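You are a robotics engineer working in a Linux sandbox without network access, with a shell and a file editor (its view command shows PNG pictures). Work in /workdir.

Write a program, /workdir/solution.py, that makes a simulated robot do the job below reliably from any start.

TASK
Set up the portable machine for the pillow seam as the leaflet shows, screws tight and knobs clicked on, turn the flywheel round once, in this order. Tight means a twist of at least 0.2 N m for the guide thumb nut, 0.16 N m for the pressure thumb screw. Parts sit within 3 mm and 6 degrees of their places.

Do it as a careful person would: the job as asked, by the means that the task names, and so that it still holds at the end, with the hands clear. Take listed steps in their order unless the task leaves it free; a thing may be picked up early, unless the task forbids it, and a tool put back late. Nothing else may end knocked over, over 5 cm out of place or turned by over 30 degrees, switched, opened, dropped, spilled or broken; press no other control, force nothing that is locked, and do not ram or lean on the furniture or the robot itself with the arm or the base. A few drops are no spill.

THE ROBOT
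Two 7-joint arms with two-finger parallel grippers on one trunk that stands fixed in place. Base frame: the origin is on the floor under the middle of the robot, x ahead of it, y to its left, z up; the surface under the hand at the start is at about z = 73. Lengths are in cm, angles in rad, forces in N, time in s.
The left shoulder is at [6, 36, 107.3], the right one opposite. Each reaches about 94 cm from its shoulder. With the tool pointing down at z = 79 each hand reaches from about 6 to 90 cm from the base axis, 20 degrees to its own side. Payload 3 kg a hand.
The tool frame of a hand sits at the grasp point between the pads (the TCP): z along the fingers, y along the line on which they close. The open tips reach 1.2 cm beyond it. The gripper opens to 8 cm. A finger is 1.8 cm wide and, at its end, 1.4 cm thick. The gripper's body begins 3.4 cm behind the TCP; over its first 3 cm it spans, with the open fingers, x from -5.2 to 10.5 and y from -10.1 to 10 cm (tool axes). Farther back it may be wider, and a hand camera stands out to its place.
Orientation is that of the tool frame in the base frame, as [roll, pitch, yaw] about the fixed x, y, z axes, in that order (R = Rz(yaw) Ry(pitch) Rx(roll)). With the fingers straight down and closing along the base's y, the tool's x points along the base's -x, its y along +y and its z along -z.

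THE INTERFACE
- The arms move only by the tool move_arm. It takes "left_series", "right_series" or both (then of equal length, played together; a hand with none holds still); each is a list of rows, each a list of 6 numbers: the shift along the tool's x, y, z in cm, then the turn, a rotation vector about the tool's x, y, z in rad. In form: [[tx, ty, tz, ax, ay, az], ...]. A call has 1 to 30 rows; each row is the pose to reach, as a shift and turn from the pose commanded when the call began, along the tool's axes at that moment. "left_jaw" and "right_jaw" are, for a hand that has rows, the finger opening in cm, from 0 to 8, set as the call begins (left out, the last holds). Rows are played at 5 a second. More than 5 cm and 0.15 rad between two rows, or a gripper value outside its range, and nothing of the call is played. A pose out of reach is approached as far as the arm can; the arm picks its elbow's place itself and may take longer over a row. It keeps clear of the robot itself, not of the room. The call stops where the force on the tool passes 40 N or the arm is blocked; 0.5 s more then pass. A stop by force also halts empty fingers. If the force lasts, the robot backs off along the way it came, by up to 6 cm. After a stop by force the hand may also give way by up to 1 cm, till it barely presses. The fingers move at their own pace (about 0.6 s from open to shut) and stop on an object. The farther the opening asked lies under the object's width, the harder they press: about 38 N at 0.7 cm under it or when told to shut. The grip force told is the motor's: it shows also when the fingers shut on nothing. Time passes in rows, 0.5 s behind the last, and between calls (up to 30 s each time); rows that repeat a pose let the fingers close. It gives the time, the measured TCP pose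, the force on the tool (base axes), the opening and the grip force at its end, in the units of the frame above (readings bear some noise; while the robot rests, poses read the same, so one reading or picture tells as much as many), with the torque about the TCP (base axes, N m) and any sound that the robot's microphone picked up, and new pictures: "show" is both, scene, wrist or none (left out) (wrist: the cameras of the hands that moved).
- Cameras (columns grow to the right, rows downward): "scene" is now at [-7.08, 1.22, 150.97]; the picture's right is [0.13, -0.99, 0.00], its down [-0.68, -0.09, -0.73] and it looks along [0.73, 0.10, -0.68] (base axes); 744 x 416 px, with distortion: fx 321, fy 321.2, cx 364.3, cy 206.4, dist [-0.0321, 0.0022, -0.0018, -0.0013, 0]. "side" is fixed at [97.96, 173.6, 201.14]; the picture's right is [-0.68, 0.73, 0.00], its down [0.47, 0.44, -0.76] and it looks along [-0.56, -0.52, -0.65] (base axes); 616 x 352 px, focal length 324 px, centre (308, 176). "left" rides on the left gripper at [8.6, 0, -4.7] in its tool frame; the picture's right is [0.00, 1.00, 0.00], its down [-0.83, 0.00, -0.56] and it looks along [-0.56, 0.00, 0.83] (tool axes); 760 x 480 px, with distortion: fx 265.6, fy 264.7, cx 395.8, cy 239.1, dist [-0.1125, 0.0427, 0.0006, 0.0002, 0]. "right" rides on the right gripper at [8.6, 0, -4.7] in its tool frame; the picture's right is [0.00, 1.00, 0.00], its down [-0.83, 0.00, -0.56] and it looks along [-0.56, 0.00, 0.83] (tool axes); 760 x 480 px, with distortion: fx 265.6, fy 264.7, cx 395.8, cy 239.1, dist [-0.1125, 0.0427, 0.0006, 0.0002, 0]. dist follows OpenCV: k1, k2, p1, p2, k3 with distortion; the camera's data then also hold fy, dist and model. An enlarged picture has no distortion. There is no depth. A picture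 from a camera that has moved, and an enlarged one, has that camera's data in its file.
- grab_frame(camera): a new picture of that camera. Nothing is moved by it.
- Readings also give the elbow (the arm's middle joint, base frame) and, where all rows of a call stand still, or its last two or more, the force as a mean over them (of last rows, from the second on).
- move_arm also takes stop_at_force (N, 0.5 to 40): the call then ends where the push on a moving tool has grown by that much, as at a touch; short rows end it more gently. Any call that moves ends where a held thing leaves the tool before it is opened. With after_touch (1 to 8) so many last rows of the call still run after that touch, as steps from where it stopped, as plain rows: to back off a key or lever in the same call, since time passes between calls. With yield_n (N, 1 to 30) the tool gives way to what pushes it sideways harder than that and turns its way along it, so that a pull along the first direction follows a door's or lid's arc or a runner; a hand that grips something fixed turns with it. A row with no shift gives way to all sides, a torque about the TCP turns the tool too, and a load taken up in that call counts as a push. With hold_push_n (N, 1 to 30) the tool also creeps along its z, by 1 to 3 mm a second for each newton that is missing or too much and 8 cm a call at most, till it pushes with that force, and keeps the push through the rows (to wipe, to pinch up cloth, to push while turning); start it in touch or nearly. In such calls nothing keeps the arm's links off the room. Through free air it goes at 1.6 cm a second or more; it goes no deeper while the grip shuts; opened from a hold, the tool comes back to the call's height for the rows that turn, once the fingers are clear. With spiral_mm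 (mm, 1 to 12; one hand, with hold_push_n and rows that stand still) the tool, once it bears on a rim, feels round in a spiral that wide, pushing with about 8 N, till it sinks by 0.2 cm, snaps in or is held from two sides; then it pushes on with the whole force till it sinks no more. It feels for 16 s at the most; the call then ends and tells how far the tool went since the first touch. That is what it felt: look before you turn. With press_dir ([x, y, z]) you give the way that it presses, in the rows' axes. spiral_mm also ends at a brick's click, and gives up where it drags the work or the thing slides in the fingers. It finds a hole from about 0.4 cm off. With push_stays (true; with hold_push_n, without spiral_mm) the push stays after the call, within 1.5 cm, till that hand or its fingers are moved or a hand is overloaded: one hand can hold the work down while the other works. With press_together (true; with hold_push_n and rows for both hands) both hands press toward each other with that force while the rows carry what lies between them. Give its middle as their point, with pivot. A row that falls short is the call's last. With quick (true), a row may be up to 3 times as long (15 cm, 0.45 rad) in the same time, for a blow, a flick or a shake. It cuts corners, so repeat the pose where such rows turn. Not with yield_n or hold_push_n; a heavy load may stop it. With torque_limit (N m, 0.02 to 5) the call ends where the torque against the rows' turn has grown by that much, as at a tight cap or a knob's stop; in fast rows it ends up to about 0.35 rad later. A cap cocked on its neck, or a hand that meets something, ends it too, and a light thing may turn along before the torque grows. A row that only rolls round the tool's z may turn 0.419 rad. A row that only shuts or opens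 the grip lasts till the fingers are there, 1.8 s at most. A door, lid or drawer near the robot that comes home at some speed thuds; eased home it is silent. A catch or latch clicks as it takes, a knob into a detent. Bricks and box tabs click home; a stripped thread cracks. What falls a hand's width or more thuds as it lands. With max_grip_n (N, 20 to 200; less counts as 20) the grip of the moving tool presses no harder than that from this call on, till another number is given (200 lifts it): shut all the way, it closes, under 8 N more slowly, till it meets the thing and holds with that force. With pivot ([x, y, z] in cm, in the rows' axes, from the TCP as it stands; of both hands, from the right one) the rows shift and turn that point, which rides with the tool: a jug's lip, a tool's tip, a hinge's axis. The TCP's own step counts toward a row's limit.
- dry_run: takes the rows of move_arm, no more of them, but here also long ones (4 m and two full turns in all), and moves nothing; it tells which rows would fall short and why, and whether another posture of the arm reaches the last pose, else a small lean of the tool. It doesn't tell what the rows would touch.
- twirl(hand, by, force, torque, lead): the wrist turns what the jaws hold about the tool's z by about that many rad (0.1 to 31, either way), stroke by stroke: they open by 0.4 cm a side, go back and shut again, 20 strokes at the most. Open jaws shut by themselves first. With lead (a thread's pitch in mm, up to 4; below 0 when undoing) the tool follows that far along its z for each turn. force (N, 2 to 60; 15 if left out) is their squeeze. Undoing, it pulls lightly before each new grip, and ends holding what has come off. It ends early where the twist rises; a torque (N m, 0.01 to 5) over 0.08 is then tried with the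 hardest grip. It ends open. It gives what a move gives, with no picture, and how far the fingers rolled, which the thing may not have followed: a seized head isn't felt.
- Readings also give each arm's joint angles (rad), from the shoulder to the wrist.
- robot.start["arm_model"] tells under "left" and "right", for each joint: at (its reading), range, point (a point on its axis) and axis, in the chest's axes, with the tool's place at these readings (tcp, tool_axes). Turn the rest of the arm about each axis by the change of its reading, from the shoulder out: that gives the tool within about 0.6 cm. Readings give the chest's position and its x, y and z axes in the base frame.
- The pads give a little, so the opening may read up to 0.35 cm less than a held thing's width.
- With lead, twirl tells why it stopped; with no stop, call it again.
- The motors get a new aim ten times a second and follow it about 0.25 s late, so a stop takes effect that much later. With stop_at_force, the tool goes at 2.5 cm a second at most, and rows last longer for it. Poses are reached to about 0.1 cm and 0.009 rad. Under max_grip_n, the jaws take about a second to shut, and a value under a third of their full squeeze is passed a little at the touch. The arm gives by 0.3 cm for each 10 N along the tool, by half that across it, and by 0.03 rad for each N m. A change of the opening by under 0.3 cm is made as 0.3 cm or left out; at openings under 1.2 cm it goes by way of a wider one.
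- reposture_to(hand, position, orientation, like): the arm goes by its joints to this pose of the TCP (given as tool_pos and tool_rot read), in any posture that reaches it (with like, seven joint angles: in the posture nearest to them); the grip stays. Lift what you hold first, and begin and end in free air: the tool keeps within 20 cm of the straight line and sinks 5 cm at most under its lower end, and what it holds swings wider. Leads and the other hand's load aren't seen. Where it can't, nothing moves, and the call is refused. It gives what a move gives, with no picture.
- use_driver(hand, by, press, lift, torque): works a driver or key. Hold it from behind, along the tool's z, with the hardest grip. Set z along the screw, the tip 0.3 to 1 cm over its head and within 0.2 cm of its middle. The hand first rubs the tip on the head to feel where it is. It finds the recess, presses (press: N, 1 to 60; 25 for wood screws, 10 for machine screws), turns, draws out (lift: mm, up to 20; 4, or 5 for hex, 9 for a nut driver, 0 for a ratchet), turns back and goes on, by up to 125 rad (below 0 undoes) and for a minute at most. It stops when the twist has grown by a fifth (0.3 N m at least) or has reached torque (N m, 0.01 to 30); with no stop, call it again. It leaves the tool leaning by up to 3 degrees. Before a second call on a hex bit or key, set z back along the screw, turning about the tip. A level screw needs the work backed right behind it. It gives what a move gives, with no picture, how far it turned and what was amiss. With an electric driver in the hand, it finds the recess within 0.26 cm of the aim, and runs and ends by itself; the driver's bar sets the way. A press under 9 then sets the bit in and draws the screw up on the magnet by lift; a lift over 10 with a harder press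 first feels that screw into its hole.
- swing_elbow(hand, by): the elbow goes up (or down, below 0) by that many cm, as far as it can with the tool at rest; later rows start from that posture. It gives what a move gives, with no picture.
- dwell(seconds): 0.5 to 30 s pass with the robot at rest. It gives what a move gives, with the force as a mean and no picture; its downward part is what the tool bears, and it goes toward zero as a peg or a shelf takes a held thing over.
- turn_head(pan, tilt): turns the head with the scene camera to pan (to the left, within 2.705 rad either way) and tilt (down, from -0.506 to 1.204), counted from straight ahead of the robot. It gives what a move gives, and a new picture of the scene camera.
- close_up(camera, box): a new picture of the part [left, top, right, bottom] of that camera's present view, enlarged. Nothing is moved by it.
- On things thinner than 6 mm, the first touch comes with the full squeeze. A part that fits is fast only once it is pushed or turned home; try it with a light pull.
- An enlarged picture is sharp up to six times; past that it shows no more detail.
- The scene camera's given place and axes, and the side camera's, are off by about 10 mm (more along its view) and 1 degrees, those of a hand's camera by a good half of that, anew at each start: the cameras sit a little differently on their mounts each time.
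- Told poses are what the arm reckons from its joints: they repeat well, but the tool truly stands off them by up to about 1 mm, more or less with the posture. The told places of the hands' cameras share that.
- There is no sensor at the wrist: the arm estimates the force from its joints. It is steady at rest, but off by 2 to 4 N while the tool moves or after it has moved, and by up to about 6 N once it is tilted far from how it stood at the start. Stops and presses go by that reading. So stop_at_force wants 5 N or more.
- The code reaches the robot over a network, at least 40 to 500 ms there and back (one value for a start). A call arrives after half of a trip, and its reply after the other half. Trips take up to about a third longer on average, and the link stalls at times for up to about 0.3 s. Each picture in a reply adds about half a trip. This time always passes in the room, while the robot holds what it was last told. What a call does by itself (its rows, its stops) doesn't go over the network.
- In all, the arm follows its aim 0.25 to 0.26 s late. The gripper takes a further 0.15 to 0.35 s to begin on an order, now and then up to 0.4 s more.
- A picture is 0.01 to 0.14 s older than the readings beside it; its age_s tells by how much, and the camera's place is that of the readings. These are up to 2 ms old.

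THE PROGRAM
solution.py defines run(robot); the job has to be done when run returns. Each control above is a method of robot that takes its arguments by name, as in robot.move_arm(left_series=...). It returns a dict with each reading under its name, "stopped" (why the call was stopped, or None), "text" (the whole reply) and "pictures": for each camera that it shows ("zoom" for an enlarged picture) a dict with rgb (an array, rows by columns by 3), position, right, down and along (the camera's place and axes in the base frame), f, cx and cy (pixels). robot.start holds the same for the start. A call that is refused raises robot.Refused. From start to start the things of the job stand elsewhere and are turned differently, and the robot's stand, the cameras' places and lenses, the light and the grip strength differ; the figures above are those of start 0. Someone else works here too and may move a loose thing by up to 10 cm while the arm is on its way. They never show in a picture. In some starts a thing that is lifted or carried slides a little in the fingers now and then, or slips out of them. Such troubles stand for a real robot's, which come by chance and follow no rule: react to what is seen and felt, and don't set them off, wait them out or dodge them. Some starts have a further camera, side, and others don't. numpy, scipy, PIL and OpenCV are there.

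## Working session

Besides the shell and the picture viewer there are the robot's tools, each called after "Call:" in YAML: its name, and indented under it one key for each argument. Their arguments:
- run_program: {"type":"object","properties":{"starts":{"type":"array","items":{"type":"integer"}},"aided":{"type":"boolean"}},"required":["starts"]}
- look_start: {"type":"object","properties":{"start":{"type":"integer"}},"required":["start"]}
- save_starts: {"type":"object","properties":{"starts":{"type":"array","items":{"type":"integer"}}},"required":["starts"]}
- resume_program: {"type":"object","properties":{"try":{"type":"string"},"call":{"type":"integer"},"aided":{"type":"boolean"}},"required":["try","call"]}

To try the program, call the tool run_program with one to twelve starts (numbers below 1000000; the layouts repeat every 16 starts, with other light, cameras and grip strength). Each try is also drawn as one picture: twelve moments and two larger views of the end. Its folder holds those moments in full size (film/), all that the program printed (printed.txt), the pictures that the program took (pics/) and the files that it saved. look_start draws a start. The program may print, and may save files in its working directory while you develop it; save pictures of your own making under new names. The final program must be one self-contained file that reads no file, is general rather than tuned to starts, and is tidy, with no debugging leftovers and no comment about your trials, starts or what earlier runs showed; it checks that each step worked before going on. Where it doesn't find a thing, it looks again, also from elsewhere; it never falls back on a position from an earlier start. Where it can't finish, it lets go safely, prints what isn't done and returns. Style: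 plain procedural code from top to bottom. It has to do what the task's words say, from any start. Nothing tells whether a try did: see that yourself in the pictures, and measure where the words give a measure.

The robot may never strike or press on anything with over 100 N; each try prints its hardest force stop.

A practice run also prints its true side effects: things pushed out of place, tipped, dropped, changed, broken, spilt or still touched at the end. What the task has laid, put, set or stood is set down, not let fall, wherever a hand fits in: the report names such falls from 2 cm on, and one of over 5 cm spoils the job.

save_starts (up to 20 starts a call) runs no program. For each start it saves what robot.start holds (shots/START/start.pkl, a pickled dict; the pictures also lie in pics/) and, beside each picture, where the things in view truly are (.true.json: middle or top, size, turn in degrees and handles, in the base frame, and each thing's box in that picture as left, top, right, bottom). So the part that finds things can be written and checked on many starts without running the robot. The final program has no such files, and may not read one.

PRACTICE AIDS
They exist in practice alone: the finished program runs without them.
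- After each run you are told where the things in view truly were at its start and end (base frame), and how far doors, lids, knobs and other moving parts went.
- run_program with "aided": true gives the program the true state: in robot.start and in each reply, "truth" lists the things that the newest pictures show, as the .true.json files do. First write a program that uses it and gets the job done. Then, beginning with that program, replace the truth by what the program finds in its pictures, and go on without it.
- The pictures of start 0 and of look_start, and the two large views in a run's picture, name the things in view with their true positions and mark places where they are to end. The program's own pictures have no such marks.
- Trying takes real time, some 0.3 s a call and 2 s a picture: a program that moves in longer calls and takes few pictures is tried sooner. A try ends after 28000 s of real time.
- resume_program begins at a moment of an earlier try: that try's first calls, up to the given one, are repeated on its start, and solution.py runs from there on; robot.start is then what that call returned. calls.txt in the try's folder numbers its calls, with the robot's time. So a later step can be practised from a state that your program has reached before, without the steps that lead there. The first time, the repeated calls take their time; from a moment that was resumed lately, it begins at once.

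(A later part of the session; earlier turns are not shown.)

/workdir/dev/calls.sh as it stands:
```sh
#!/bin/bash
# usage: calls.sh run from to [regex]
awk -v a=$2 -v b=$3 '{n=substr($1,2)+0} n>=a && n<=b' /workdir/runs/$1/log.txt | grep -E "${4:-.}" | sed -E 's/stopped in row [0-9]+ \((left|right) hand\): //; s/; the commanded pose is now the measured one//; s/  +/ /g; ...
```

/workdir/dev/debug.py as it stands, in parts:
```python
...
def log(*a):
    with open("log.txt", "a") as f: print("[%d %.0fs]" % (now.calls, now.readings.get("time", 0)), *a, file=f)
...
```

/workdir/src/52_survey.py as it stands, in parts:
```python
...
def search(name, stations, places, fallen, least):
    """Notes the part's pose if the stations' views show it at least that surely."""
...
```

```bash
cd /workdir; sed -n 120,200p dev/lib.py; cat dev/pics.py; python3 dev/pics.py 041_start156 2 0.8 1 178 185
```

```text
    if s>=16:
        r=np.random.default_rng(s); d=np.r_[57.5+5*r.integers(5),7.5+5*r.integers(5),73]-now.poses['mat'][:3,3]
        now.poses={n:shifted(p,d) for n,p in now.poses.items()}
        if r.random()<.5: now.poses['machine']=now.poses['machine']@frame(yaw=180)
        P=now.poses['pin']
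        if P[2,2]<.5:
            for _ in range(30):
                Q=frame(carry(P,middle('pin')),r.uniform(0,360),99)@frame(-middle('pin'))
                if clearance(carry(Q,skin('pin'))[None]+.3*UP,standing(obstacles('pin')))[0]>0: now.poses['pin']=Q; break
def survey_views(run):
    vars(now).update(pickle.load(open(run+'/state_machine.pkl','rb')))
    fs=[f for f in sorted(glob.glob(run+'/pics/*.png')) if '/000_' not in f][:50]
    st=[[loadview(f,HANDS[i>=5],None,8,now.first[HANDS[i>=5]].mount) for f in fs[5*i:5*i+5]] for i in range(10)]
    return [v[0] for v in st],sum([v[1:] for v in st],[])
def run_stations(run):
    """all look_all_round stations of a run, in order"""
    fs=[f for f in sorted(glob.glob(run+'/pics/*.png'),key=lambda f:int(os.path.basename(f).split('_')[0])) if '/000_' not in f]; S=[]
    for i,f in enumerate(fs):
        h=f[:-4].split('_')[-1]
        if h in HANDS and len(fs[i+1:i+5])==4 and all('zoom' in g for g in fs[i+1:i+5]):
            V=[loadview(g,h,None,8,now.first[h].mount) for g in fs[i:i+5]]
            if length(V[0].told[:3,3]-V[4].told[:3,3])<.3: S.append(V)
    return S
def state(f):
    vars(now).update(pickle.load(open(f,'rb'))); now.poses['wall']=now.poses['mat']
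def log(*a): print(*a)
def err(*a): return ''
def keep(*a): pass
def pic_of(run):
    fs=[f for f in sorted(glob.glob(run+'/pics/*.png'),key=lambda f:int(os.path.basename(f).split('_')[0])) if '/000_' not in f]
    return dict(zip([int(l.split()[0]) for l in open(run+'/calls.txt') if l.split()[3:4] and l.split()[3] in('close_up','grab_frame','turn_head')],fs))
def seat_views(run,step):
    """(views while lining up, hand, state) of the first go at a step"""
    L=open(run+'/log.txt').read().split('===== ')
    part=[p for p in L if p.startswith(step+'\n')]
    if not part: return None
    state(run+'/state_%s.pkl'%step.replace(' ','')); M=pic_of(run); V=[]; hand=None
    for l in part[0].splitlines():
        m=re.match(r'\[(\d+) \d+s\] (.*)',l)
        if not m: continue
        c,t=int(m[1]),m[2]
        if t.startswith('plan'): hand={'l':'left','r':'right'}[re.findall(r' ([lr])\(',t)[-1]]
        if t.startswith('machine 0'):
            v=loadview(M[c],hand,None,STEPS[step].width,now.first[hand].mount); v.tool=v.tool@now.tool_error[hand]; v.line=t
            v.load=placed([drum(STEPS[step].width/2+.2,(-1.2,1.9),'white')],frame()); V.append(v)
        if V and (t.startswith(('lowered','SETBACK'))): break
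    return V
DEG = np.array([1, 1, 1, 57.3, 57.3, 57.3])
# usage: pics.py run cols scale rot call...
import sys
exec(open('/workdir/dev/lib.py').read())
M=pic_of('/workdir/runs/'+sys.argv[1]); s=float(sys.argv[3]); ims=[]
for c in map(int,sys.argv[5:]):
    im=cv2.imread(M[c])[:,:,::-1]
    if sys.argv[4]=='1': im=im[::-1,::-1]
    im=cv2.resize(np.ascontiguousarray(im),None,fx=s,fy=s,interpolation=cv2.INTER_AREA); cv2.putText(im,str(c),(2,12),0,.45,(255,255,0)); ims.append(im)
montage(ims,int(sys.argv[2]))Traceback (most recent call last):
  File "/workdir/dev/pics.py", line 6, in <module>
    im=cv2.imread(M[c])[:,:,::-1]
                  ~^^^
KeyError: 185
```

View /workdir/pics/a.png

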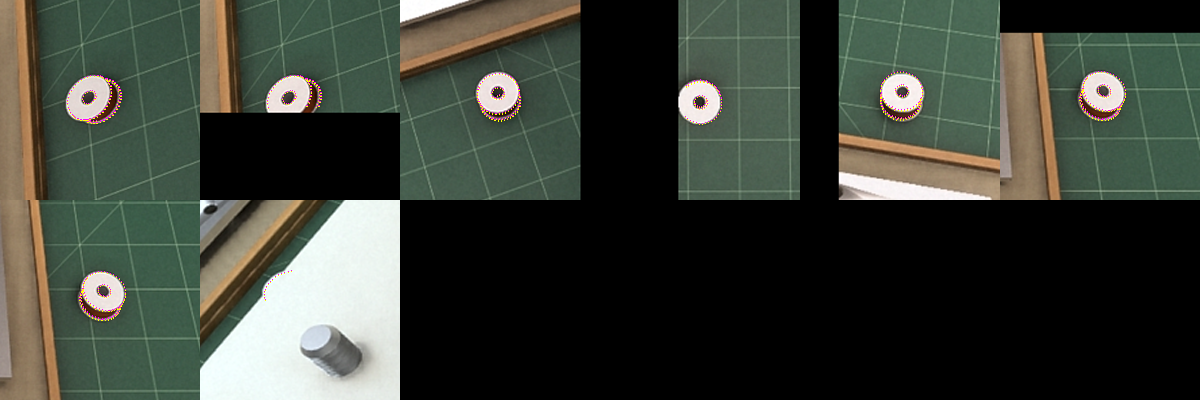

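```bash
cd /workdir; python3 dev/pics.py 041_start156 2 0.8 1 178 186
```

```text
(no output)
```

View /workdir/pics/a.png

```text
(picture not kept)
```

```bash
cd /workdir; for s in 145 157 148 154 153; do echo "--- $s"; grep -E -B2 "SETBACK" runs/041_start$s/log.txt | grep -v "^--" | sed -E 's/stopped in row [0-9]+ \((left|right) hand\): //; s/  +/ /g; s/\[ /[/g; s/ \]/]/g' | cut -c1-150; done
```

```text
--- 145
[110 142s] machine 0.81 [-0.06 -0.12 -0.06 0. -0. 0.09] ERR [-0.03 0.13 -0.08] yaw -0.3
[112 144s] in hand 0.27 0.37 [0.15 0.22 -1.56] ERR [0.12 0.02 0.1] tilt 3/2
[112 144s] SETBACK the case has turned in the fingers
[140 192s] seen 0.63 [0.06 0.08 0.05] ERR [0.01 0.04 -0.09] tilt 0/0
[142 196s] seen 0.25 [-0.02 0. 0.02] ERR [0.39 -6.46 -0.07] tilt 0/0
[142 196s] SETBACK the case is not where it was
[222 331s] lowered [0.15 -0.04 0.19] [3.9, 1.0, 0.2] ERR [-0.08 0.03 -0.04] tilt 2/1
[227 342s] machine 0.27 [0.06 0.03 -0.03 -0. 0. -0.2] ERR [-0.12 -0.69 -0.23] yaw 0.5
[227 342s] SETBACK ('the machine is not where it was', 'machine')
[299 389s] SETBACK no hand can bring the bobbin to its place
[316 424s] found bobbin 0.80 ERR [5.18 -6.62 1.21] tilt 23/0
[316 424s] SETBACK no hand can bring the bobbin to its place
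[318 442s] reposture refused [0.45 1. 0.22 0.49 -0.05 2.18 0.58] [0.55 1.23 0.11 0.5 0.05 2.05 0.63]
[318 442s] swing off [0.445, 0.997, 0.222, 0.492, -0.047, 2.183, 0.585] [0.55 1.23 0.11 0.5 0.05 2.05 0.63] None
[318 442s] SETBACK the right hand met something on its way
[405 541s] !! move_arm thud []
[405 541s] stopped row 10 (right hand): the held thing left the tool [1.9, -0.5, 0.3] short by [-8.3 -13.61 0.19]
[405 541s] SETBACK the right hand met something on its way
[444 601s] plan plate l(58,53) y-101 t31 m4.7 l(61,6) y-11 t31 m-2.5 True
[448 610s] seen 0.08 [0.1 0.66 -0.11] ERR [7.8 1.86 -0.03] tilt 0/0
[448 610s] SETBACK the plate is not where it was
[571 831s] plan guide l(62,49) y-56 t22 m7.4 l(58,1) y-11 t22 m4.2 True
[575 842s] seen 0.16 [0.1 -0.36 -0.01] ERR [2.3 -1.76 0.02] tilt 0/0
[575 842s] SETBACK the guide is not where it was
[1080 2048s] plan pin r(70,-42) y47 t24 m6.3 r(57,-7) y169 t-75 m4.0 False
[1083 2056s] seen 0.17 [0.22 -0.3 0.02] ERR [-0.4 1.12 0.14] tilt 99/96
[1083 2056s] SETBACK the pin is not where it was
--- 157
[153 270s] lowered [0.08 0.07 0.11] [0.3, 1.0, 5.1] ERR [-0.02 0.04 0.09] tilt 2/0
[158 282s] machine 0.24 [0.1 -0.39 0. -0. 0. -0.25] ERR [0.05 -0.65 -0.09] yaw 0.1
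[158 282s] SETBACK ('the machine is not where it was', 'machine')
[231 359s] SETBACK no hand can bring the bobbin to its place
--- 148
[668 1254s] route (array([8.54, 27.25]), 13)
[669 1256s] stopped row 6 (left hand): the held thing left the tool; [0.6, -0.6, 0.4] short by [20.51 8.04 14.11]
[669 1256s] SETBACK the left hand met something on its way
[705 1314s] !! move_arm thud []
[705 1314s] stopped row 5 (left hand): the held thing left the tool; [4.5, 2.0, -1.8] short by [-0.05 -6.25 0.]
[705 1314s] SETBACK the left hand met something on its way
[736 1371s] gripped 2.48 2.56
[737 1373s] stopped row 5 (left hand): the held thing left the tool; [-0.7, -1.0, 0.9] short by [0.01 -0.01 0.05]
[737 1373s] SETBACK the left hand met something on its way
--- 154
[259 425s] !! move_arm thud []
[259 425s] stopped row 11 (left hand): the held thing left the tool; [-0.2, 0.4, -0.5] short by [-0.08 -0.07 -0.36]
[259 425s] SETBACK the left hand met something on its way
--- 153
[259 437s] plan guide l(59,7) y-45 t22 m7.7 l(71,13) y-0 t22 m4.4 True
[263 447s] seen 0.14 [0.18 -0.26 -0.12] ERR [2.88 -0.76 -0.03] tilt 0/0
[263 447s] SETBACK the guide is not where it was
```

```bash
cd /workdir; W=150 dev/calls.sh 041_start145 205 345 | head -40; echo; W=150 dev/calls.sh 041_start157 140 262 | head -24; echo;  W=150 dev/calls.sh 041_start148 660 790 "plan|found|gripped|in hand|stopped|SEATED"; cat src/34_find.py | sed -n 1,400p | grep -n "^def "
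```

```text
[205 301s] gripped 1.87 2.04
[207 303s] in hand 0.94 0.96 [-0.01 -0.01 0.53] ERR [-0.05 -0.07 -0.02] tilt 0/0
[207 303s] route (array([20.96, 20.96]), 14)
[209 311s] posture [1.25 0.45 -0.82 2.34 -0.91 -0.13 1.33] [1.31 0.45 -0.74 2.43 -0.09 -0.16 0.62]
[211 312s] in hand 0.90 0.91 [0.01 0.02 1.03] ERR [-0.09 -0.03 -0.12] tilt 1/1
[211 312s] machine 0.78 [0.05 0.07 -0.09 -0. -0. 0.14] ERR [0.03 0.09 -0.21] yaw -0.2
[213 314s] in hand 0.91 0.93 [-0. 0. 0.07] ERR [-0.11 0.02 -0.08] tilt 1/0
[213 314s] machine 0.68 [-0. 0.02 -0.01 -0.01 -0.01 -0.06] ERR [0.05 0.09 -0.22] yaw -0.3
[215 319s] in hand 0.92 0.81 [-0. 0. -0.06] ERR [-0.08 0.04 -0.08] tilt 1/0
[215 319s] machine 0.69 [-0. -0.02 0.02 -0.02 -0.01 0.] ERR [0.04 0.1 -0.2] yaw -0.3
[220 326s] stopped row 5 (left hand): the force on the tool changed [2.1, 0.0, -0.6] short by [-0.03 0.05 -0.74]
[220 326s] lowered [0.06 -0. 0.59] [2.1, 0.0, -0.6] ERR [-0.07 -0.04 -0.04] tilt 1/0
[221 330s] stopped row 10 (left hand): the force on the tool passed [1.8, 1.4, 0.7] short by [-0.1 0.03 0.41]
[221 330s] pressed 8 [0.15 -0.02 0.78] [1.8, 1.4, 0.7] : the force on the tool pa ['h: [0.09, -0.06, 0.01]'] [-0.08 0.28 0.62] yaw 51 tilt 1
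[222 331s] stopped row 4 (left hand): the force on the tool changed [3.9, 1.0, 0.2] short by [0. 0.02 -0.34]
[222 331s] lowered [0.15 -0.04 0.19] [3.9, 1.0, 0.2] ERR [-0.08 0.03 -0.04] tilt 2/1
[227 342s] machine 0.27 [0.06 0.03 -0.03 -0. 0. -0.2] ERR [-0.12 -0.69 -0.23] yaw 0.5
[227 342s] SETBACK ('the machine is not where it was', 'machine')
[299 389s] SETBACK no hand can bring the bobbin to its place
[316 424s] found bobbin 0.80 ERR [5.18 -6.62 1.21] tilt 23/0
[316 424s] SETBACK no hand can bring the bobbin to its place
[317 438s] reposture refused [0.06 -0.81 0.01 2.78 0. 1.18 0.06] [0.55 1.23 0.11 0.5 0.05 2.05 0.63]
[318 442s] !! move_arm None ['right hand out of reach, approached as far as the arm can']
[318 442s] reposture refused [0.45 1. 0.22 0.49 -0.05 2.18 0.58] [0.55 1.23 0.11 0.5 0.05 2.05 0.63]
[318 442s] swing off [0.445, 0.997, 0.222, 0.492, -0.047, 2.183, 0.585] [0.55 1.23 0.11 0.5 0.05 2.05 0.63] None
[318 442s] SETBACK the right hand met something on its way

[140 244s] in hand 0.91 0.95 [-0.02 -0.03 0.89] ERR [-0.02 0.1 0.03] tilt 1/0
[140 244s] route (array([8.94, 15.45]), 13)
[142 250s] posture [1.62 0.76 -0.84 2.08 0.82 0.12 0.09] [1.43 0.62 -0.71 2.14 0.09 0.04 0.65]
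[144 252s] in hand 0.90 0.91 [-0. -0.01 -0.23] ERR [0.04 0.08 0.05] tilt 1/0
[144 252s] machine 0.78 [0.03 -0.01 -0. -0. 0. 0.04] ERR [-0.08 0.11 -0.1] yaw 0.3
[146 255s] in hand 0.87 0.89 [0.01 0.01 0.89] ERR [0.08 0.08 0.04] tilt 2/0
[146 255s] machine 0.70 [-0. 0. 0.01 -0. 0. 0.02] ERR [-0.08 0.11 -0.09] yaw 0.3
[148 260s] in hand 0.95 0.95 [0.01 0. 0.32] ERR [0.09 0.11 0.03] tilt 2/0
[148 260s] machine 0.70 [-0. 0.01 -0. -0.01 0. 0.02] ERR [-0.08 0.11 -0.09] yaw 0.4
[153 270s] lowered [0.08 0.07 0.11] [0.3, 1.0, 5.1] ERR [-0.02 0.04 0.09] tilt 2/0
[158 282s] machine 0.24 [0.1 -0.39 0. -0. 0. -0.25] ERR [0.05 -0.65 -0.09] yaw 0.1
[158 282s] SETBACK ('the machine is not where it was', 'machine')
[231 359s] SETBACK no hand can bring the bobbin to its place
[248 403s] found bobbin 0.85 ERR [-0.02 -0.05 0.11] tilt 10/0
[248 403s] ===== plate
[248 403s] plan plate r(49,23) y-0 t31 m4.1 r(61,7) y10 t31 m2.9 True
[252 426s] seen 0.90 [0.16 0.16 -0.12] ERR [0.06 0.08 0.01] tilt 0/0
[254 431s] seen 0.93 [-0.04 -0. 0.07] ERR [0.02 0.07 0.07] tilt 0/0
[256 435s] seen 0.96 [0. 0. 0.] ERR [0.02 0.07 0.07] tilt 0/0
[260 444s] gripped 5.51 5.6
[262 447s] in hand 0.87 0.50 [-0.04 -0.05 0.11] ERR [0.02 0.08 -0.01] tilt 1/1
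[262 447s] route (array([8.32, 14.25]), 9)

[666 1252s] gripped 2.51 2.56
[668 1254s] in hand 0.84 0.88 [-0. 0.04 -0.39] ERR [0.08 -0.05 0.11] tilt 1/0
[669 1256s] stopped row 6 (left hand): the held thing left the tool; [0.6, -0.6, 0.4] short by [20.51 8.04 14.11]
[687 1270s] found screw 0.84 ERR [0.06 -0.01 0.02] tilt 180/180
[687 1270s] plan over screw l(53,20) y-15 t0 m8.3 l(48,5) y90 t-90 m7.8 r(48,3) y-60 t-60 m7.8
[699 1302s] gripped 2.5 2.62
[701 1303s] in hand 0.78 0.77 [0. 0.02 -1.5] ERR [0.17 -0.07 0.15] tilt 179/179
[705 1314s] stopped row 5 (left hand): the held thing left the tool; [4.5, 2.0, -1.8] short by [-0.05 -6.25 0.]
[727 1345s] found screw 0.87 ERR [0.09 0.01 0.2] tilt 0/0
[727 1345s] plan screw l(48,16) y-30 t0 m8.3 l(72,23) y-39 t0 m8.2 True
[736 1371s] gripped 2.48 2.56
[737 1373s] stopped row 5 (left hand): the held thing left the tool; [-0.7, -1.0, 0.9] short by [0.01 -0.01 0.05]
[755 1389s] found screw 0.85 ERR [0.09 -0.05 0.23] tilt 0/0
[755 1389s] plan screw l(48,16) y0 t0 m8.2 l(72,23) y-39 t0 m8.2 True
[767 1418s] gripped 2.48 2.56
[769 1420s] in hand 0.89 0.88 [-0. -0.01 -0.63] ERR [0.14 -0.02 0.11] tilt 1/0
[773 1430s] in hand 0.76 0.84 [0. 0.01 0.09] ERR [0.13 -0.03 0.18] tilt 1/0
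[775 1433s] in hand 0.76 0.84 [0. -0. 0.01] ERR [0.07 0.05 0.11] tilt 1/0
[777 1435s] in hand 0.82 0.81 [-0. -0. 0.01] ERR [0.08 -0.03 0.11] tilt 1/0
[779 1438s] in hand 0.79 0.78 [-0. 0. -0.16] ERR [0.07 0.04 0.19] tilt 1/0
[788 1599s] ['fingers rolled: 2.356', 'strokes: 3', 'stopped: the twist at the wrist rose to the torque asked for'] [-0.07, 0.22, 0.11] [0.04 -0.09 -0
7:def solids(name):
11:def is_round(name):
16:def skin(name, spacing=0.4):
20:def middle(name):
24:def known_shapes(*but):
29:def tones(view, points):
36:def likeness(tone, colours):
40:def balance_colours(hand, views):
48:def colour_map(colours, height, views, places, hiders):
60:def likely_poses(footprint, turns, votes, places, count):
81:def grid(x, y, pitch):
85:def find_large(name, views):
100:def find_leaflet(spots):
114:def floor_under(places, on_top=False):
125:def kept_on_floor(name, pose):
132:def fit_part(name, pose, views, doubt=(0.6, 0.6, 0.3, 8, 8, 10), reaches=(0.5, 0.3, 0.15, 0.08), axes=None):
144:def agreement(name, pose, views):
149:def levelled(name, pose):
159:def fit_resting(name, pose, views):
169:def leans_of(name, fallen):
177:def guesses(name, views, places, fallen):
198:def on_bench(places):
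204:def seat_of(name):
208:def equal_turns(name):
213:def is_seated(name, pose):
220:def is_taken(name, pose):
232:def is_pierced(name, pose, views):
241:def hollows_seen(name, pose, views):
253:def right_way_up(name, found, views):
262:def find_part(name, rough_views, views, places, fallen):
```

```bash
cd /workdir; sed -n 149,159p runs/041_start157/trace.txt | cut -c1-200; sed -n 218,228p runs/041_start145/trace.txt | cut -c1-200; grep -h "plan bobbin" runs/041_start1*/log.txt | cut -c1-100; python3 dev/pics.py 041_start157 3 0.55 1 148 156 158; sed -n 110,283p src/34_find.py
```

```text
[149] move_ {'stop_at_force': 10} [1.3, 1.8, -2.3] [61.52  6.96 80.54] [-0.07 -0.05  1.42] yaw -6 tilt 0  
[150] move_ {} [1.4, 1.6, -2.3] [61.52  6.96 80.55] [-0.07 -0.05  1.42] yaw -6 tilt 0  
[151] move_ {} [1.3, 1.5, -1.6] [61.49  6.96 80.44] [-0.07 -0.05  1.33] yaw -7 tilt 0  
[152] move_ {} [1.1, 1.1, -1.5] [61.51  6.99 80.49] [-0.07 -0.05  1.42] yaw -7 tilt 0  
[153] move_ {'stop_at_force': 7} [0.3, 1.0, 5.1] [61.54  7.05 79.66] [-0.15  0.06  0.53] yaw -7 tilt 0  
[154] move_ {'right_jaw': 3.7} [0.2, 2.8, 5.3] [61.61  6.98 79.65] [-0.15  0.06 -0.08] yaw -6 tilt 0  
[155] move_ {} None None [-0.28 -0.12  0.23] yaw -6 tilt 2  
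[156] close {} None None [-0.28 -0.12  0.23] yaw -6 tilt 2  
[157] move_ {} None None [-0.09 -0.15 -0.08] yaw -7 tilt 0  
[158] close {} None None [-0.09 -0.15 -0.08] yaw -7 tilt 0  
[159] move_ {} None None [-0.09 -0.15 -0.08] yaw -7 tilt 0  
[218] move_ {} [3.9, -0.6, -0.7] [60.77  4.92 80.39] [-0.16  0.16  1.42] yaw 50 tilt 0  
[219] move_ {} [3.8, -0.6, -0.8] [60.78  4.92 80.39] [-0.16  0.16  1.42] yaw 50 tilt 0  
[220] move_ {'stop_at_force': 7} [2.1, 0.0, -0.6] [60.81  4.87 80.06] [-0.16  0.16  1.03] yaw 50 tilt 0  
[221] move_ {'hold_push_n': 8} [1.8, 1.4, 0.7] [60.91  4.84 79.65] [-0.08  0.28  0.62] yaw 51 tilt 1  
[222] move_ {'stop_at_force': 7} [3.9, 1.0, 0.2] [60.91  4.82 79.66] [-0.08  0.28  0.62] yaw 51 tilt 1  
[223] move_ {'left_jaw': 3.7} [4.5, -0.3, 0.1] [60.91  4.83 79.67] [ 0.06  0.1  -0.08] yaw 48 tilt 0  
[224] move_ {} None None [-0.14  0.06  0.22] yaw 48 tilt 2  
[225] close {} None None [-0.14  0.06  0.22] yaw 48 tilt 2  
[226] move_ {} None None [-0.12  0.09 -0.08] yaw 41 tilt 0  
[227] close {} None None [-0.12  0.09 -0.08] yaw 41 tilt 0  
[228] move_ {} None None [-0.12  0.09 -0.08] yaw 41 tilt 0  
[123 167s] plan bobbin l(57,50) y-0 t34 m6.8 l(71,28) y0 t34 m2.9 True
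[192 275s] plan bobbin l(75,28) y75 t34 m5.5 l(61,5) y-10 t34 m2.6 True
[148 216s] plan bobbin l(53,43) y-15 t34 m6.7 l(66,23) y-10 t34 m2.5 True
[151 205s] plan bobbin l(47,44) y-105 t34 m6.4 l(69,21) y0 t34 m2.8 True
[126 216s] plan bobbin r(57,34) y45 t34 m6.9 r(63,12) y10 t34 m3.8 True
[144 224s] plan bobbin l(62,39) y0 t34 m6.8 l(73,18) y0 t34 m3.6 True
[122 168s] plan bobbin r(50,35) y90 t34 m6.1 r(62,12) y-10 t34 m3.7 True
[126 179s] plan bobbin r(47,28) y45 t34 m6.4 r(67,17) y10 t34 m3.9 True
[126 183s] plan bobbin l(63,49) y75 t34 m2.6 l(67,28) y0 t34 m2.2 True
[126 216s] plan bobbin r(47,16) y90 t34 m6.0 r(61,7) y10 t34 m3.8 True
[127 198s] plan bobbin l(56,48) y90 t0 m7.4 l(52,21) y0 t0 m7.8 False
[147 241s] plan bobbin r(52,21) y45 t34 m6.3 r(63,27) y0 t34 m3.6 True
[127 174s] plan bobbin l(61,31) y-45 t15 m5.1 l(55,24) y-15 t15 m7.9 False
[148 211s] plan bobbin r(55,24) y45 t34 m6.3 r(67,23) y-0 t34 m3.8 True
[174 246s] plan bobbin l(59,31) y-75 t0 m7.3 l(55,15) y-0 t0 m8.2 False
[194 283s] plan bobbin r(55,15) y30 t34 m6.1 r(67,23) y-0 t34 m3.8 True
        planes.append((on.sum(), stand @ frame((foot[on].mean(), np.percentile(local[on, 1], [7, 93]).mean(), 0))))
    return max(planes, key=lambda entry: entry[0])[1]


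def floor_under(places, on_top=False):
    """The height of the table, of a tray's floor or of the machine's bed at each place; with on_top, also of its arm."""
    floor = np.full(places.shape[:-1], now.table)
    for name, number in (*product(TRAYS, [0]), *product(["machine"], range(2, 4 + on_top))):
        if name in now.poses:
            shape = placed(SHAPES[name], now.poses[name])[number]
            inside = distance_to(shape, np.insert(places[..., :2], 2, shape.pose[2, 3], -1)) < 0
            floor = np.where(inside, shape.pose[2, 3] + shape.half[2], floor)
    return floor


def kept_on_floor(name, pose):
    """The pose of a part that rests on a floor, brought near to that floor's known height."""
    points = carry(pose, skin(name))
    gap = points[:, 2].min() - floor_under(points.mean(0))
    return shifted(pose, (np.clip(gap, -0.1, 0.2) - gap) * UP) if -0.55 < gap < 0.45 else pose


def fit_part(name, pose, views, doubt=(0.6, 0.6, 0.3, 8, 8, 10), reaches=(0.5, 0.3, 0.15, 0.08), axes=None):
    """Fits a part to the views. Returns its pose and how well edges and colours agree, from 0 to 1."""
    others = known_shapes(name)
    axes = frame(carry(pose, middle(name))) if axes is None else axes
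    pose, share = fit(SHAPES[name], pose, views, doubt, axes, reaches, others)
    points, colours = carry(pose, skin(name)), {shape.colour for shape in solids(name)}
    inward = 0.9 * points + 0.1 * points.mean(0)
    seen = [(view, in_sight(view, points, others + placed(SHAPES[name], pose))) for view in views]
    likes = [likeness(tones(view, inward[keep]), colours) for view, keep in seen if keep.any()]
    return pose, share * min(1, 0.2 + 2 * np.concatenate(likes + [[0]]).mean())


def agreement(name, pose, views):
    """The share of a thing's edges that the views show where the pose puts them."""
    return fit(SHAPES[name], pose, views, (0.03, 0.03, 0.03, 0.1, 0.1, 0.1), None, (0.15, 0.08), known_shapes(name))[1]


def levelled(name, pose):
    """The nearest pose in which a part can rest on a level floor, and by what angle it differs."""
    up, side = pose[2, :3], np.radians(PIN_LEAN if name == "pin" else 90)
    stable = [UP, -UP, np.sin(side) * unit(up * (1, 1, 0)) + np.cos(side) * UP] if is_round(name) else [*np.eye(3), *-np.eye(3)]
    nearest = max(stable, key=up.dot)
    angle = np.arccos(min(up @ nearest, 1))
    turn = from_twist(np.r_[middle(name), angle * unit(np.cross(nearest, up))])
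    return pose @ turn @ frame(-middle(name)), np.degrees(angle)


def fit_resting(name, pose, views):
    """Fits a part that lies about. It is taken to lie level unless it clearly leans."""
    free = fit_part(name, pose, views)
    level, angle = levelled(name, free[0])
    if angle > 20:
        return free
    level = fit_part(name, level, views, FLAT)
    return level if level[1] > free[1] - 0.08 or angle < 4.5 else free


def leans_of(name, fallen):
    """The leans at which a part may lie."""
    if name == "pin":
        return 0, PIN_LEAN
    on_side = (90,) * (name not in ("plate", "cover", "guide", "felt"))
    return (0, *on_side, *(180,) * (name not in REVERSIBLE)) if fallen else (0,)


def guesses(name, views, places, fallen):
    """Poses in which the part may lie, the likeliest first, going by colour."""
    found, maps = [], {}
    hiders = [shape for shape in known_shapes(name) if np.median(shape.half) > 2 and shape.half[2] > 1]
    for lean, on_top in product(leans_of(name, fallen), {False, fallen}):
        lying = frame(pitch=lean) @ frame(-middle(name))
        body = carry(lying, skin(name, 0.2))
        height = 4.2 if np.ptp(body[:, 2]) > 3.5 and name != "pin" else 1.6
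        if (height, on_top) not in maps:
            raised = np.maximum(floor_under(places, on_top) - now.table - TRAY_FLOOR, 0)
            votes = colour_map({shape.colour for shape in solids(name)}, height + raised, views, places, hiders)
            maps[height, on_top] = votes * (raised > 10 if on_top else on_bench(places))
        turns = [0] if is_round(name) and lean % 180 == 0 else range(0, 360, 8)
        for score, pose in likely_poses(body[:, :2], turns, maps[height, on_top], places, 6 if on_top else 14):
            rise = floor_under(pose[:3, 3], on_top) - now.table - body[:, 2].min()
            for prop in (0.8, 0) if name in ("plate", "felt") else (0,):
                found.append((score, shifted(pose @ lying, (rise + prop) * UP)))
    likely = [pose for _, pose in sorted(found, key=lambda entry: -entry[0]) if not is_taken(name, pose)]
    return likely + [shifted(seat_of(name), height * UP) for height in (0.3, -STEPS[name].runs) if name in now.handled]


def on_bench(places):
    """Which places lie on the table top round the mat."""
    local = (places - now.poses["mat"][:2, 3]) @ now.poses["mat"][:2, :2]
    return np.all((local > (-24.3, -78)) & (local < (35, 55)), -1)


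def seat_of(name):
    return now.poses["machine"] @ frame(STEPS[name].seat)


def equal_turns(name):
    """The turns about its upright after which a part is the same."""
    return range(0, 360, 15) if is_round(name) else (0, 180) if name in ("cover", "extension") else (0,)


def is_seated(name, pose):
    """Whether a part at this pose is on its seat, though it may yet have to be pushed or screwed home."""
    local = inverse(seat_of(name)) @ pose
    turn = min(abs((yaw_of(local) - equal + 180) % 360 - 180) for equal in equal_turns(name))
    return length(local[:2, 3]) < 0.5 and -STEPS[name].runs - 0.5 < local[2, 3] < 0.5 and local[2, 2] > 0.985 and turn < 8


def is_taken(name, pose):
    """Whether another thing is known to be at this place."""
    if is_seated(name, pose):
        return False
    points = carry(pose, 0.8 * skin(name) + 0.2 * middle(name))
    behind, aside, _ = carry(inverse(now.poses["leaflet"]), points.mean(0))
    if behind > 0.3 and abs(aside) < 27:
        return True
    return any(np.mean(distance_to(shape, points) < 0) > 0.05 for shape in obstacles(name, "leaflet", *TRAYS)
               if np.median(shape.half) > 0.5)


def is_pierced(name, pose, views):
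    """Whether the middle of a round part's upper face differs from the ring round it. That tells the nut from the screw."""
    ring = np.array([(np.cos(a), np.sin(a), 0) for a in np.arange(0, 6.2, 0.5)])
    inner, outer = (carry(pose, radius * ring + 2 * middle(name) * (pose[2, 2] > 0)) for radius in (0.12, 0.65))
    contrasts = [length(np.median(tones(view, inner), 0) - np.median(tones(view, outer), 0))
                 for view in views if in_sight(view, outer, known_shapes(name)).all()]
    return np.mean(contrasts or [0]) > 0.15


def hollows_seen(name, pose, views):
    """How many more points on the rims of a part's hollows the views show than they lack."""
    edges, balance = edges_of([shape for shape in SHAPES[name] if not shape.colour]), 0
    for view in views:
        points, along = outline(view, edges, pose)
        seen = in_sight(view, points, placed(SHAPES[name], pose) + known_shapes(name))
        if seen.any():
            _, offset, clearness, pixel = edge_offsets(view, points[seen], along[seen], 0.1)
            balance += np.sum(clearness * (abs(offset) < 0.04 + pixel) - 0.45)
    return balance


def right_way_up(name, found, views):
    """Of a fit and the fit of the part turned over, the one that the part's hollows speak for."""
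    over = fit_resting(name, found[0] @ frame(2 * middle(name), pitch=180), views)
    if name in REVERSIBLE:
        return over if found[0][2, 2] < -0.5 else found
    pose = max(found[0], over[0], key=lambda pose: hollows_seen(name, pose, views))
    return pose, max(found[1], over[1])


def find_part(name, rough_views, views, places, fallen):
    """Searches the places for a part, which may have fallen over. Returns its pose and how sure that is."""
    best = None, 0
    for guess in guesses(name, rough_views, places, fallen):
        near = [view for view in views if in_sight(view, carry(guess, [middle(name)]), [])[0]]
        fits = [fit_resting(name, guess, near)]
        if max(0.3, best[1] - 0.2) < fits[0][1] < 0.7:
            top = frame(carry(fits[0][0], middle(name)) + middle(name))
            fits += [fit_resting(name, top @ frame(pitch=pitch, roll=roll) @ inverse(top) @ fits[0][0], near)
                     for pitch, roll in ((0, 0), (22, 0), (-22, 0), (0, 22), (0, -22))]
        pose, sure = max(fits, key=lambda entry: entry[1])
        if fallen and sure > 0.4 and name not in ("pin", "guide", "cover"):
            pose, sure = right_way_up(name, (pose, sure), near)
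        if name in ("nut", "screw") and abs(pose[2, 2]) > 0.5 and is_pierced(name, pose, near) != (name == "nut" or pose[2, 2] < 0):
            sure /= 3
        if sure > best[1] and not is_taken(name, pose):
            best = pose, sure
        if best[1] > (0.9 if fallen else 0.8):
            break
    return best
```

View /workdir/pics/a.png

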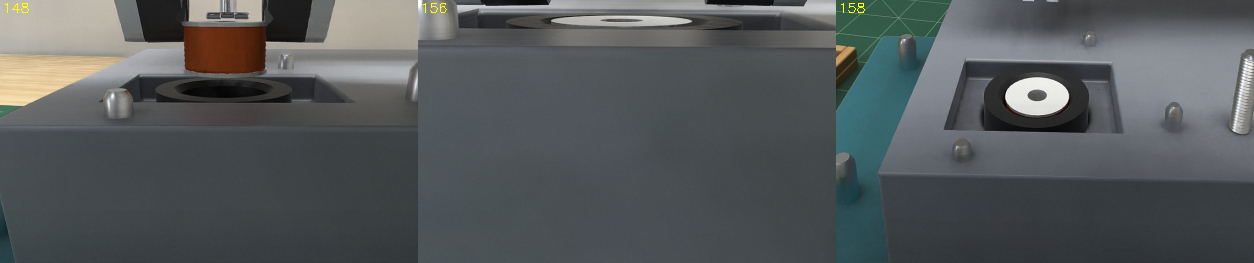

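```bash
cd /workdir; cat > dev/slips.py <<'E'
import glob,re,sys
for f in sorted(glob.glob('/workdir/runs/0*/log.txt')):
    if f.split('/')[3]<(sys.argv[1:]+['0'])[0]: continue
    L=open(f).read().splitlines(); step=''; grip=None; last=''
    for i,l in enumerate(L):
        m=re.match(r'\[(\d+) (\d+)s\] (.*)',l)
        if not m: continue
        t=m[3]
        if t.startswith('====='): step=t[6:]
        if t.startswith('gripped'): grip=int(m[2])
        if 'left the tool' in t or 'not in the fingers' in t or 'turned in the fingers' in t:
            nxt=[re.sub(r'\s+',' ',x.split('] ',1)[1]) for x in L[i+1:i+40] if re.search(r'\] (found|plan)',x)][:2]
            print(f.split('/')[3],step,'+%ss'%(int(m[2])-(grip or 0)),'after',last,'T' if 'turned' in t else '','|',' | '.join(re.sub(r'ERR \[.*?\]','',x)[:44] for x in nxt))
        if not t.startswith(('!!','stopped')): last=t.split()[0]
E
python3 dev/slips.py 028
```

```text
029_start100 guide +1s after gripped  | found guide 0.87  tilt 0/0 | plan guide r(51,16) y46 t22 m7.9 r(65,15) y0
029_start100 guide +6s after in  | found guide 0.81  tilt 180/178 | found guide 0.80  tilt 180/178
029_start105 screw +6s after in  | found screw 0.87  tilt 0/0 | plan screw l(61,12) y-15 t-0 m8.3 l(78,19) y
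029_start105 pin +153s after reposture  | found pin 0.33  tilt 26/99 | found pin 0.39  tilt 24/99
032_start100 extension +5s after route  | found extension 0.89  tilt 0/0 | plan extension l(67,43) y-18 t28 m7.1 l(70,2
032_start109 felt +132s after lowered  | found felt 0.88  tilt 0/180 | found felt 0.87  tilt 0/180
032_start109 felt +137s after lowered  | found felt 0.88  tilt 0/180 | found felt 0.87  tilt 0/180
032_start114 extension +1s after gripped  | found extension 0.87  tilt 0/0 | plan extension l(62,39) y0 t28 m6.6 l(69,20)
032_start114 pin +7s after route  | found pin 0.88  tilt 99/99 | plan pin r(51,-12) y-177 t-49 m6.0 r(72,-4) 
032_start114 felt +106s after lowered  | found felt 0.03  tilt 0/180 | found felt 0.03  tilt 0/180
032_start114 felt +110s after lowered  | found felt 0.03  tilt 0/180 | found felt 0.03  tilt 0/180
032_start122 nut +700s after route  | found nut 0.63  tilt 90/0 | found nut 0.64  tilt 104/0
032_start123 guide +7s after route  | found guide 0.92  tilt 0/0 | plan guide r(51,14) y39 t22 m7.8 r(66,13) y-
032_start123 screw +6s after route  | found screw 0.73  tilt 180/180 | plan over screw l(57,-0) y-8 t0 m7.6 l(48,5)
032_start124 felt +101s after pressed  | found felt 0.82  tilt 0/180 | plan felt r(63,9) y30 t30 m5.1 r(66,10) y42 
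032_start124 felt +103s after lowered  | found felt 0.82  tilt 0/180 | plan felt r(63,9) y30 t30 m5.1 r(66,10) y42 
032_start97 guide +12s after in  | found guide 0.86  tilt 0/0 | plan guide l(63,53) y-62 t22 m7.3 l(61,3) y-
032_start97 guide +1s after gripped  | found guide 0.90  tilt 0/0 | plan guide l(62,53) y-59 t22 m7.4 l(61,3) y-
035_start129 flywheel +194s after wheel  | 
041_start145 case +9s after in T | found case 0.87  tilt 0/0 | plan case r(52,3) y-15 t34 m5.8 r(61,5) y-10
041_start145 plate +5s after route  | found plate 0.92  tilt 0/5 | plan plate l(60,19) y36 t0 m6.6 l(58,53) y-1
041_start148 screw +4s after route  | found screw 0.84  tilt 180/180 | plan over screw l(53,20) y-15 t0 m8.3 l(48,5
041_start148 screw +12s after posture  | found screw 0.87  tilt 0/0 | plan screw l(48,16) y-30 t0 m8.3 l(72,23) y-
041_start148 screw +2s after gripped  | found screw 0.85  tilt 0/0 | plan screw l(48,16) y0 t0 m8.2 l(72,23) y-39
041_start154 guide +13s after route  | found guide 0.89  tilt 180/178 | plan over guide r(50,3) y126 t-40 m5.5 r(46,
041_start156 plate +5s after route  | found plate 0.96  tilt 0/0 | found plate 0.99  tilt 0/0
```

```bash
cd /workdir; cat > dev/hover.py <<'E'
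# true offset (mm, machine axes) at the first hover, against that when seated; and first-try misses
import glob,re,sys,numpy as np
from collections import defaultdict
D=defaultdict(list)
for d in sorted(sum([glob.glob('/workdir/runs/%s_*'%r) for r in sys.argv[1].split(',')],[])):
    try: T={int(l[1:l.index(']')]):l for l in open(d+'/trace.txt')}
    except: continue
    for part in open(d+'/log.txt').read().split('===== ')[1:]:
        step=part.split('\n')[0]; L=part.splitlines()[1:]; lined=False; h=None; n=0
        for l in L:
            if '] machine 0' in l: lined=True
            if lined and '] lowered' in l:
                n+=1
                if h is None:
                    t=T[int(l[1:l.index(' ')])-1].split('| pin')[0]; h=np.array(re.findall(r'\[([^\[\]]*)\] yaw',t)[0].split(),float)
            if 'SEATED' in l and h is not None:
                s=np.array(re.findall(r'true \[(.*?)\]',l)[0].split(),float); D[step].append((*h[:2]*10,*s[:2]*10,n>1,int(d.split('start')[1]))); break
for k,v in D.items():
    v=np.array(v); e=v[:,:2]-v[:,2:4].mean(0)
    print('%-13s'%k,len(v),'seated %4.1f %4.1f | hover-seat %4.1f±%.1f %4.1f±%.1f | miss'%(*v[:,2:4].mean(0),e[:,0].mean(),e[:,0].std(),e[:,1].mean(),e[:,1].std()),' '.join('%d(%.1f,%.1f)'%(r[5],*(r[:2]-r[2:4])) for r in v if r[4]))
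E
python3 dev/hover.py 041; ls -d runs/03[3-9]* | tr '\n' ' '; python3 dev/hover.py 033,034,035,036,037
```

```text
case          12 seated -0.6 -0.7 | hover-seat  3.2±9.4 -6.9±22.9 | miss 145(35.0,-83.2)
bobbin        10 seated -0.9 -0.3 | hover-seat  0.7±0.7 -0.1±0.8 | miss 
plate         11 seated -0.7 -0.5 | hover-seat  0.1±0.5  0.1±0.6 | miss 158(1.3,-0.6)
cover         11 seated -0.6  0.3 | hover-seat  0.1±0.4 -0.4±0.7 | miss 
guide         11 seated -1.2 -0.5 | hover-seat  0.3±0.5 -0.4±0.5 | miss 
nut           11 seated  0.3 -0.7 | hover-seat -0.7±0.5  1.0±1.1 | miss 144(-0.3,1.8) 148(0.3,2.4) 152(0.2,1.0) 154(-1.9,3.0)
extension     11 seated -1.0  0.0 | hover-seat  0.7±0.7 -0.1±1.0 | miss 157(1.2,0.8)
width knob    11 seated -0.2 -0.1 | hover-seat  0.0±0.9  0.8±0.7 | miss 145(0.8,1.2) 152(0.2,1.0) 158(0.0,1.0)
tension knob  11 seated -0.2 -0.0 | hover-seat  0.2±1.0  0.9±0.9 | miss 145(-1.3,1.8) 148(-0.2,1.0) 154(-0.1,1.0) 157(-0.7,1.2) 158(1.0,1.0)
screw         11 seated -0.1 -0.2 | hover-seat -0.4±0.7  0.4±1.2 | miss 145(-2.4,1.5) 151(0.0,2.0) 157(-0.8,1.2)
spare bobbin  11 seated -0.1  0.3 | hover-seat  0.3±0.5  0.4±0.9 | miss 151(0.0,2.0) 152(1.2,0.8)
pin           11 seated -0.1  0.0 | hover-seat -0.1±0.5 -0.3±0.9 | miss 
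felt          11 seated -0.3  0.2 | hover-seat -0.2±0.8  0.0±0.9 | miss 
spool         11 seated  0.3 -0.3 | hover-seat -0.1±0.6 -0.1±0.8 | miss 
cap           11 seated -0.3  0.2 | hover-seat  0.9±1.0 -0.8±1.1 | miss 148(2.5,-2.6)
runs/033_start100 runs/033_start109 runs/033_start114 runs/033_start124 runs/033_start126 runs/034_start100 runs/035_start128 runs/035_start129 runs/035_start130 runs/035_start131 runs/035_start132 runs/035_start133 runs/035_start134 runs/035_start135 runs/035_start136 runs/035_start137 runs/035_start139 runs/035_start143 runs/036_start139 runs/037_start139 runs/038_start139 runs/039_start129 Traceback (most recent call last):
  File "/workdir/dev/hover.py", line 8, in <module>
    for part in open(d+'/log.txt').read().split('===== ')[1:]:
                ~~~~^^^^^^^^^^^^^^
FileNotFoundError: [Errno 2] No such file or directory: '/workdir/runs/037_start139/log.txt'
```

```bash
cd /workdir; python3 dev/hover.py 033,035
```

```text
case          12 seated -0.5 -0.6 | hover-seat -0.0±0.7 -0.9±0.8 | miss 
bobbin        11 seated -0.6 -0.3 | hover-seat  0.1±0.6 -0.8±1.0 | miss 
plate         11 seated -0.7 -0.7 | hover-seat  0.3±0.9 -0.2±0.7 | miss 
cover         9 seated -0.8 -0.3 | hover-seat  0.2±0.5 -0.7±0.5 | miss 
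guide         9 seated -1.1 -0.5 | hover-seat  0.2±0.5 -1.5±1.2 | miss 128(0.0,-2.0) 133(0.3,-4.1)
nut           9 seated  0.0 -0.2 | hover-seat -0.5±0.7 -1.1±0.8 | miss 134(-2.3,-0.1)
extension     9 seated -1.0 -0.1 | hover-seat  0.4±0.5 -0.2±0.8 | miss 
width knob    9 seated -0.0 -0.1 | hover-seat  0.0±0.9 -0.1±0.9 | miss 
tension knob  9 seated  0.1 -0.1 | hover-seat -0.2±0.5 -0.1±0.7 | miss 
screw         8 seated -0.0 -0.1 | hover-seat -0.2±0.4 -0.2±1.1 | miss 135(-1.0,2.0)
spare bobbin  8 seated -0.0 -0.1 | hover-seat  0.3±1.2 -0.4±1.6 | miss 128(2.0,0.0) 134(1.3,-1.8)
pin           8 seated -0.0 -0.3 | hover-seat -0.2±1.2 -0.8±0.7 | miss 128(-1.0,-0.9)
felt          8 seated  0.0 -0.5 | hover-seat -0.1±0.9  0.1±1.4 | miss 128(-1.0,-1.0) 134(-0.1,1.0)
spool         8 seated  0.6 -1.1 | hover-seat -0.2±0.6  0.0±0.7 | miss 
cap           8 seated  0.3  0.4 | hover-seat  1.1±2.1 -3.6±1.7 | miss 129(5.0,-4.5) 135(3.0,-7.0)
```

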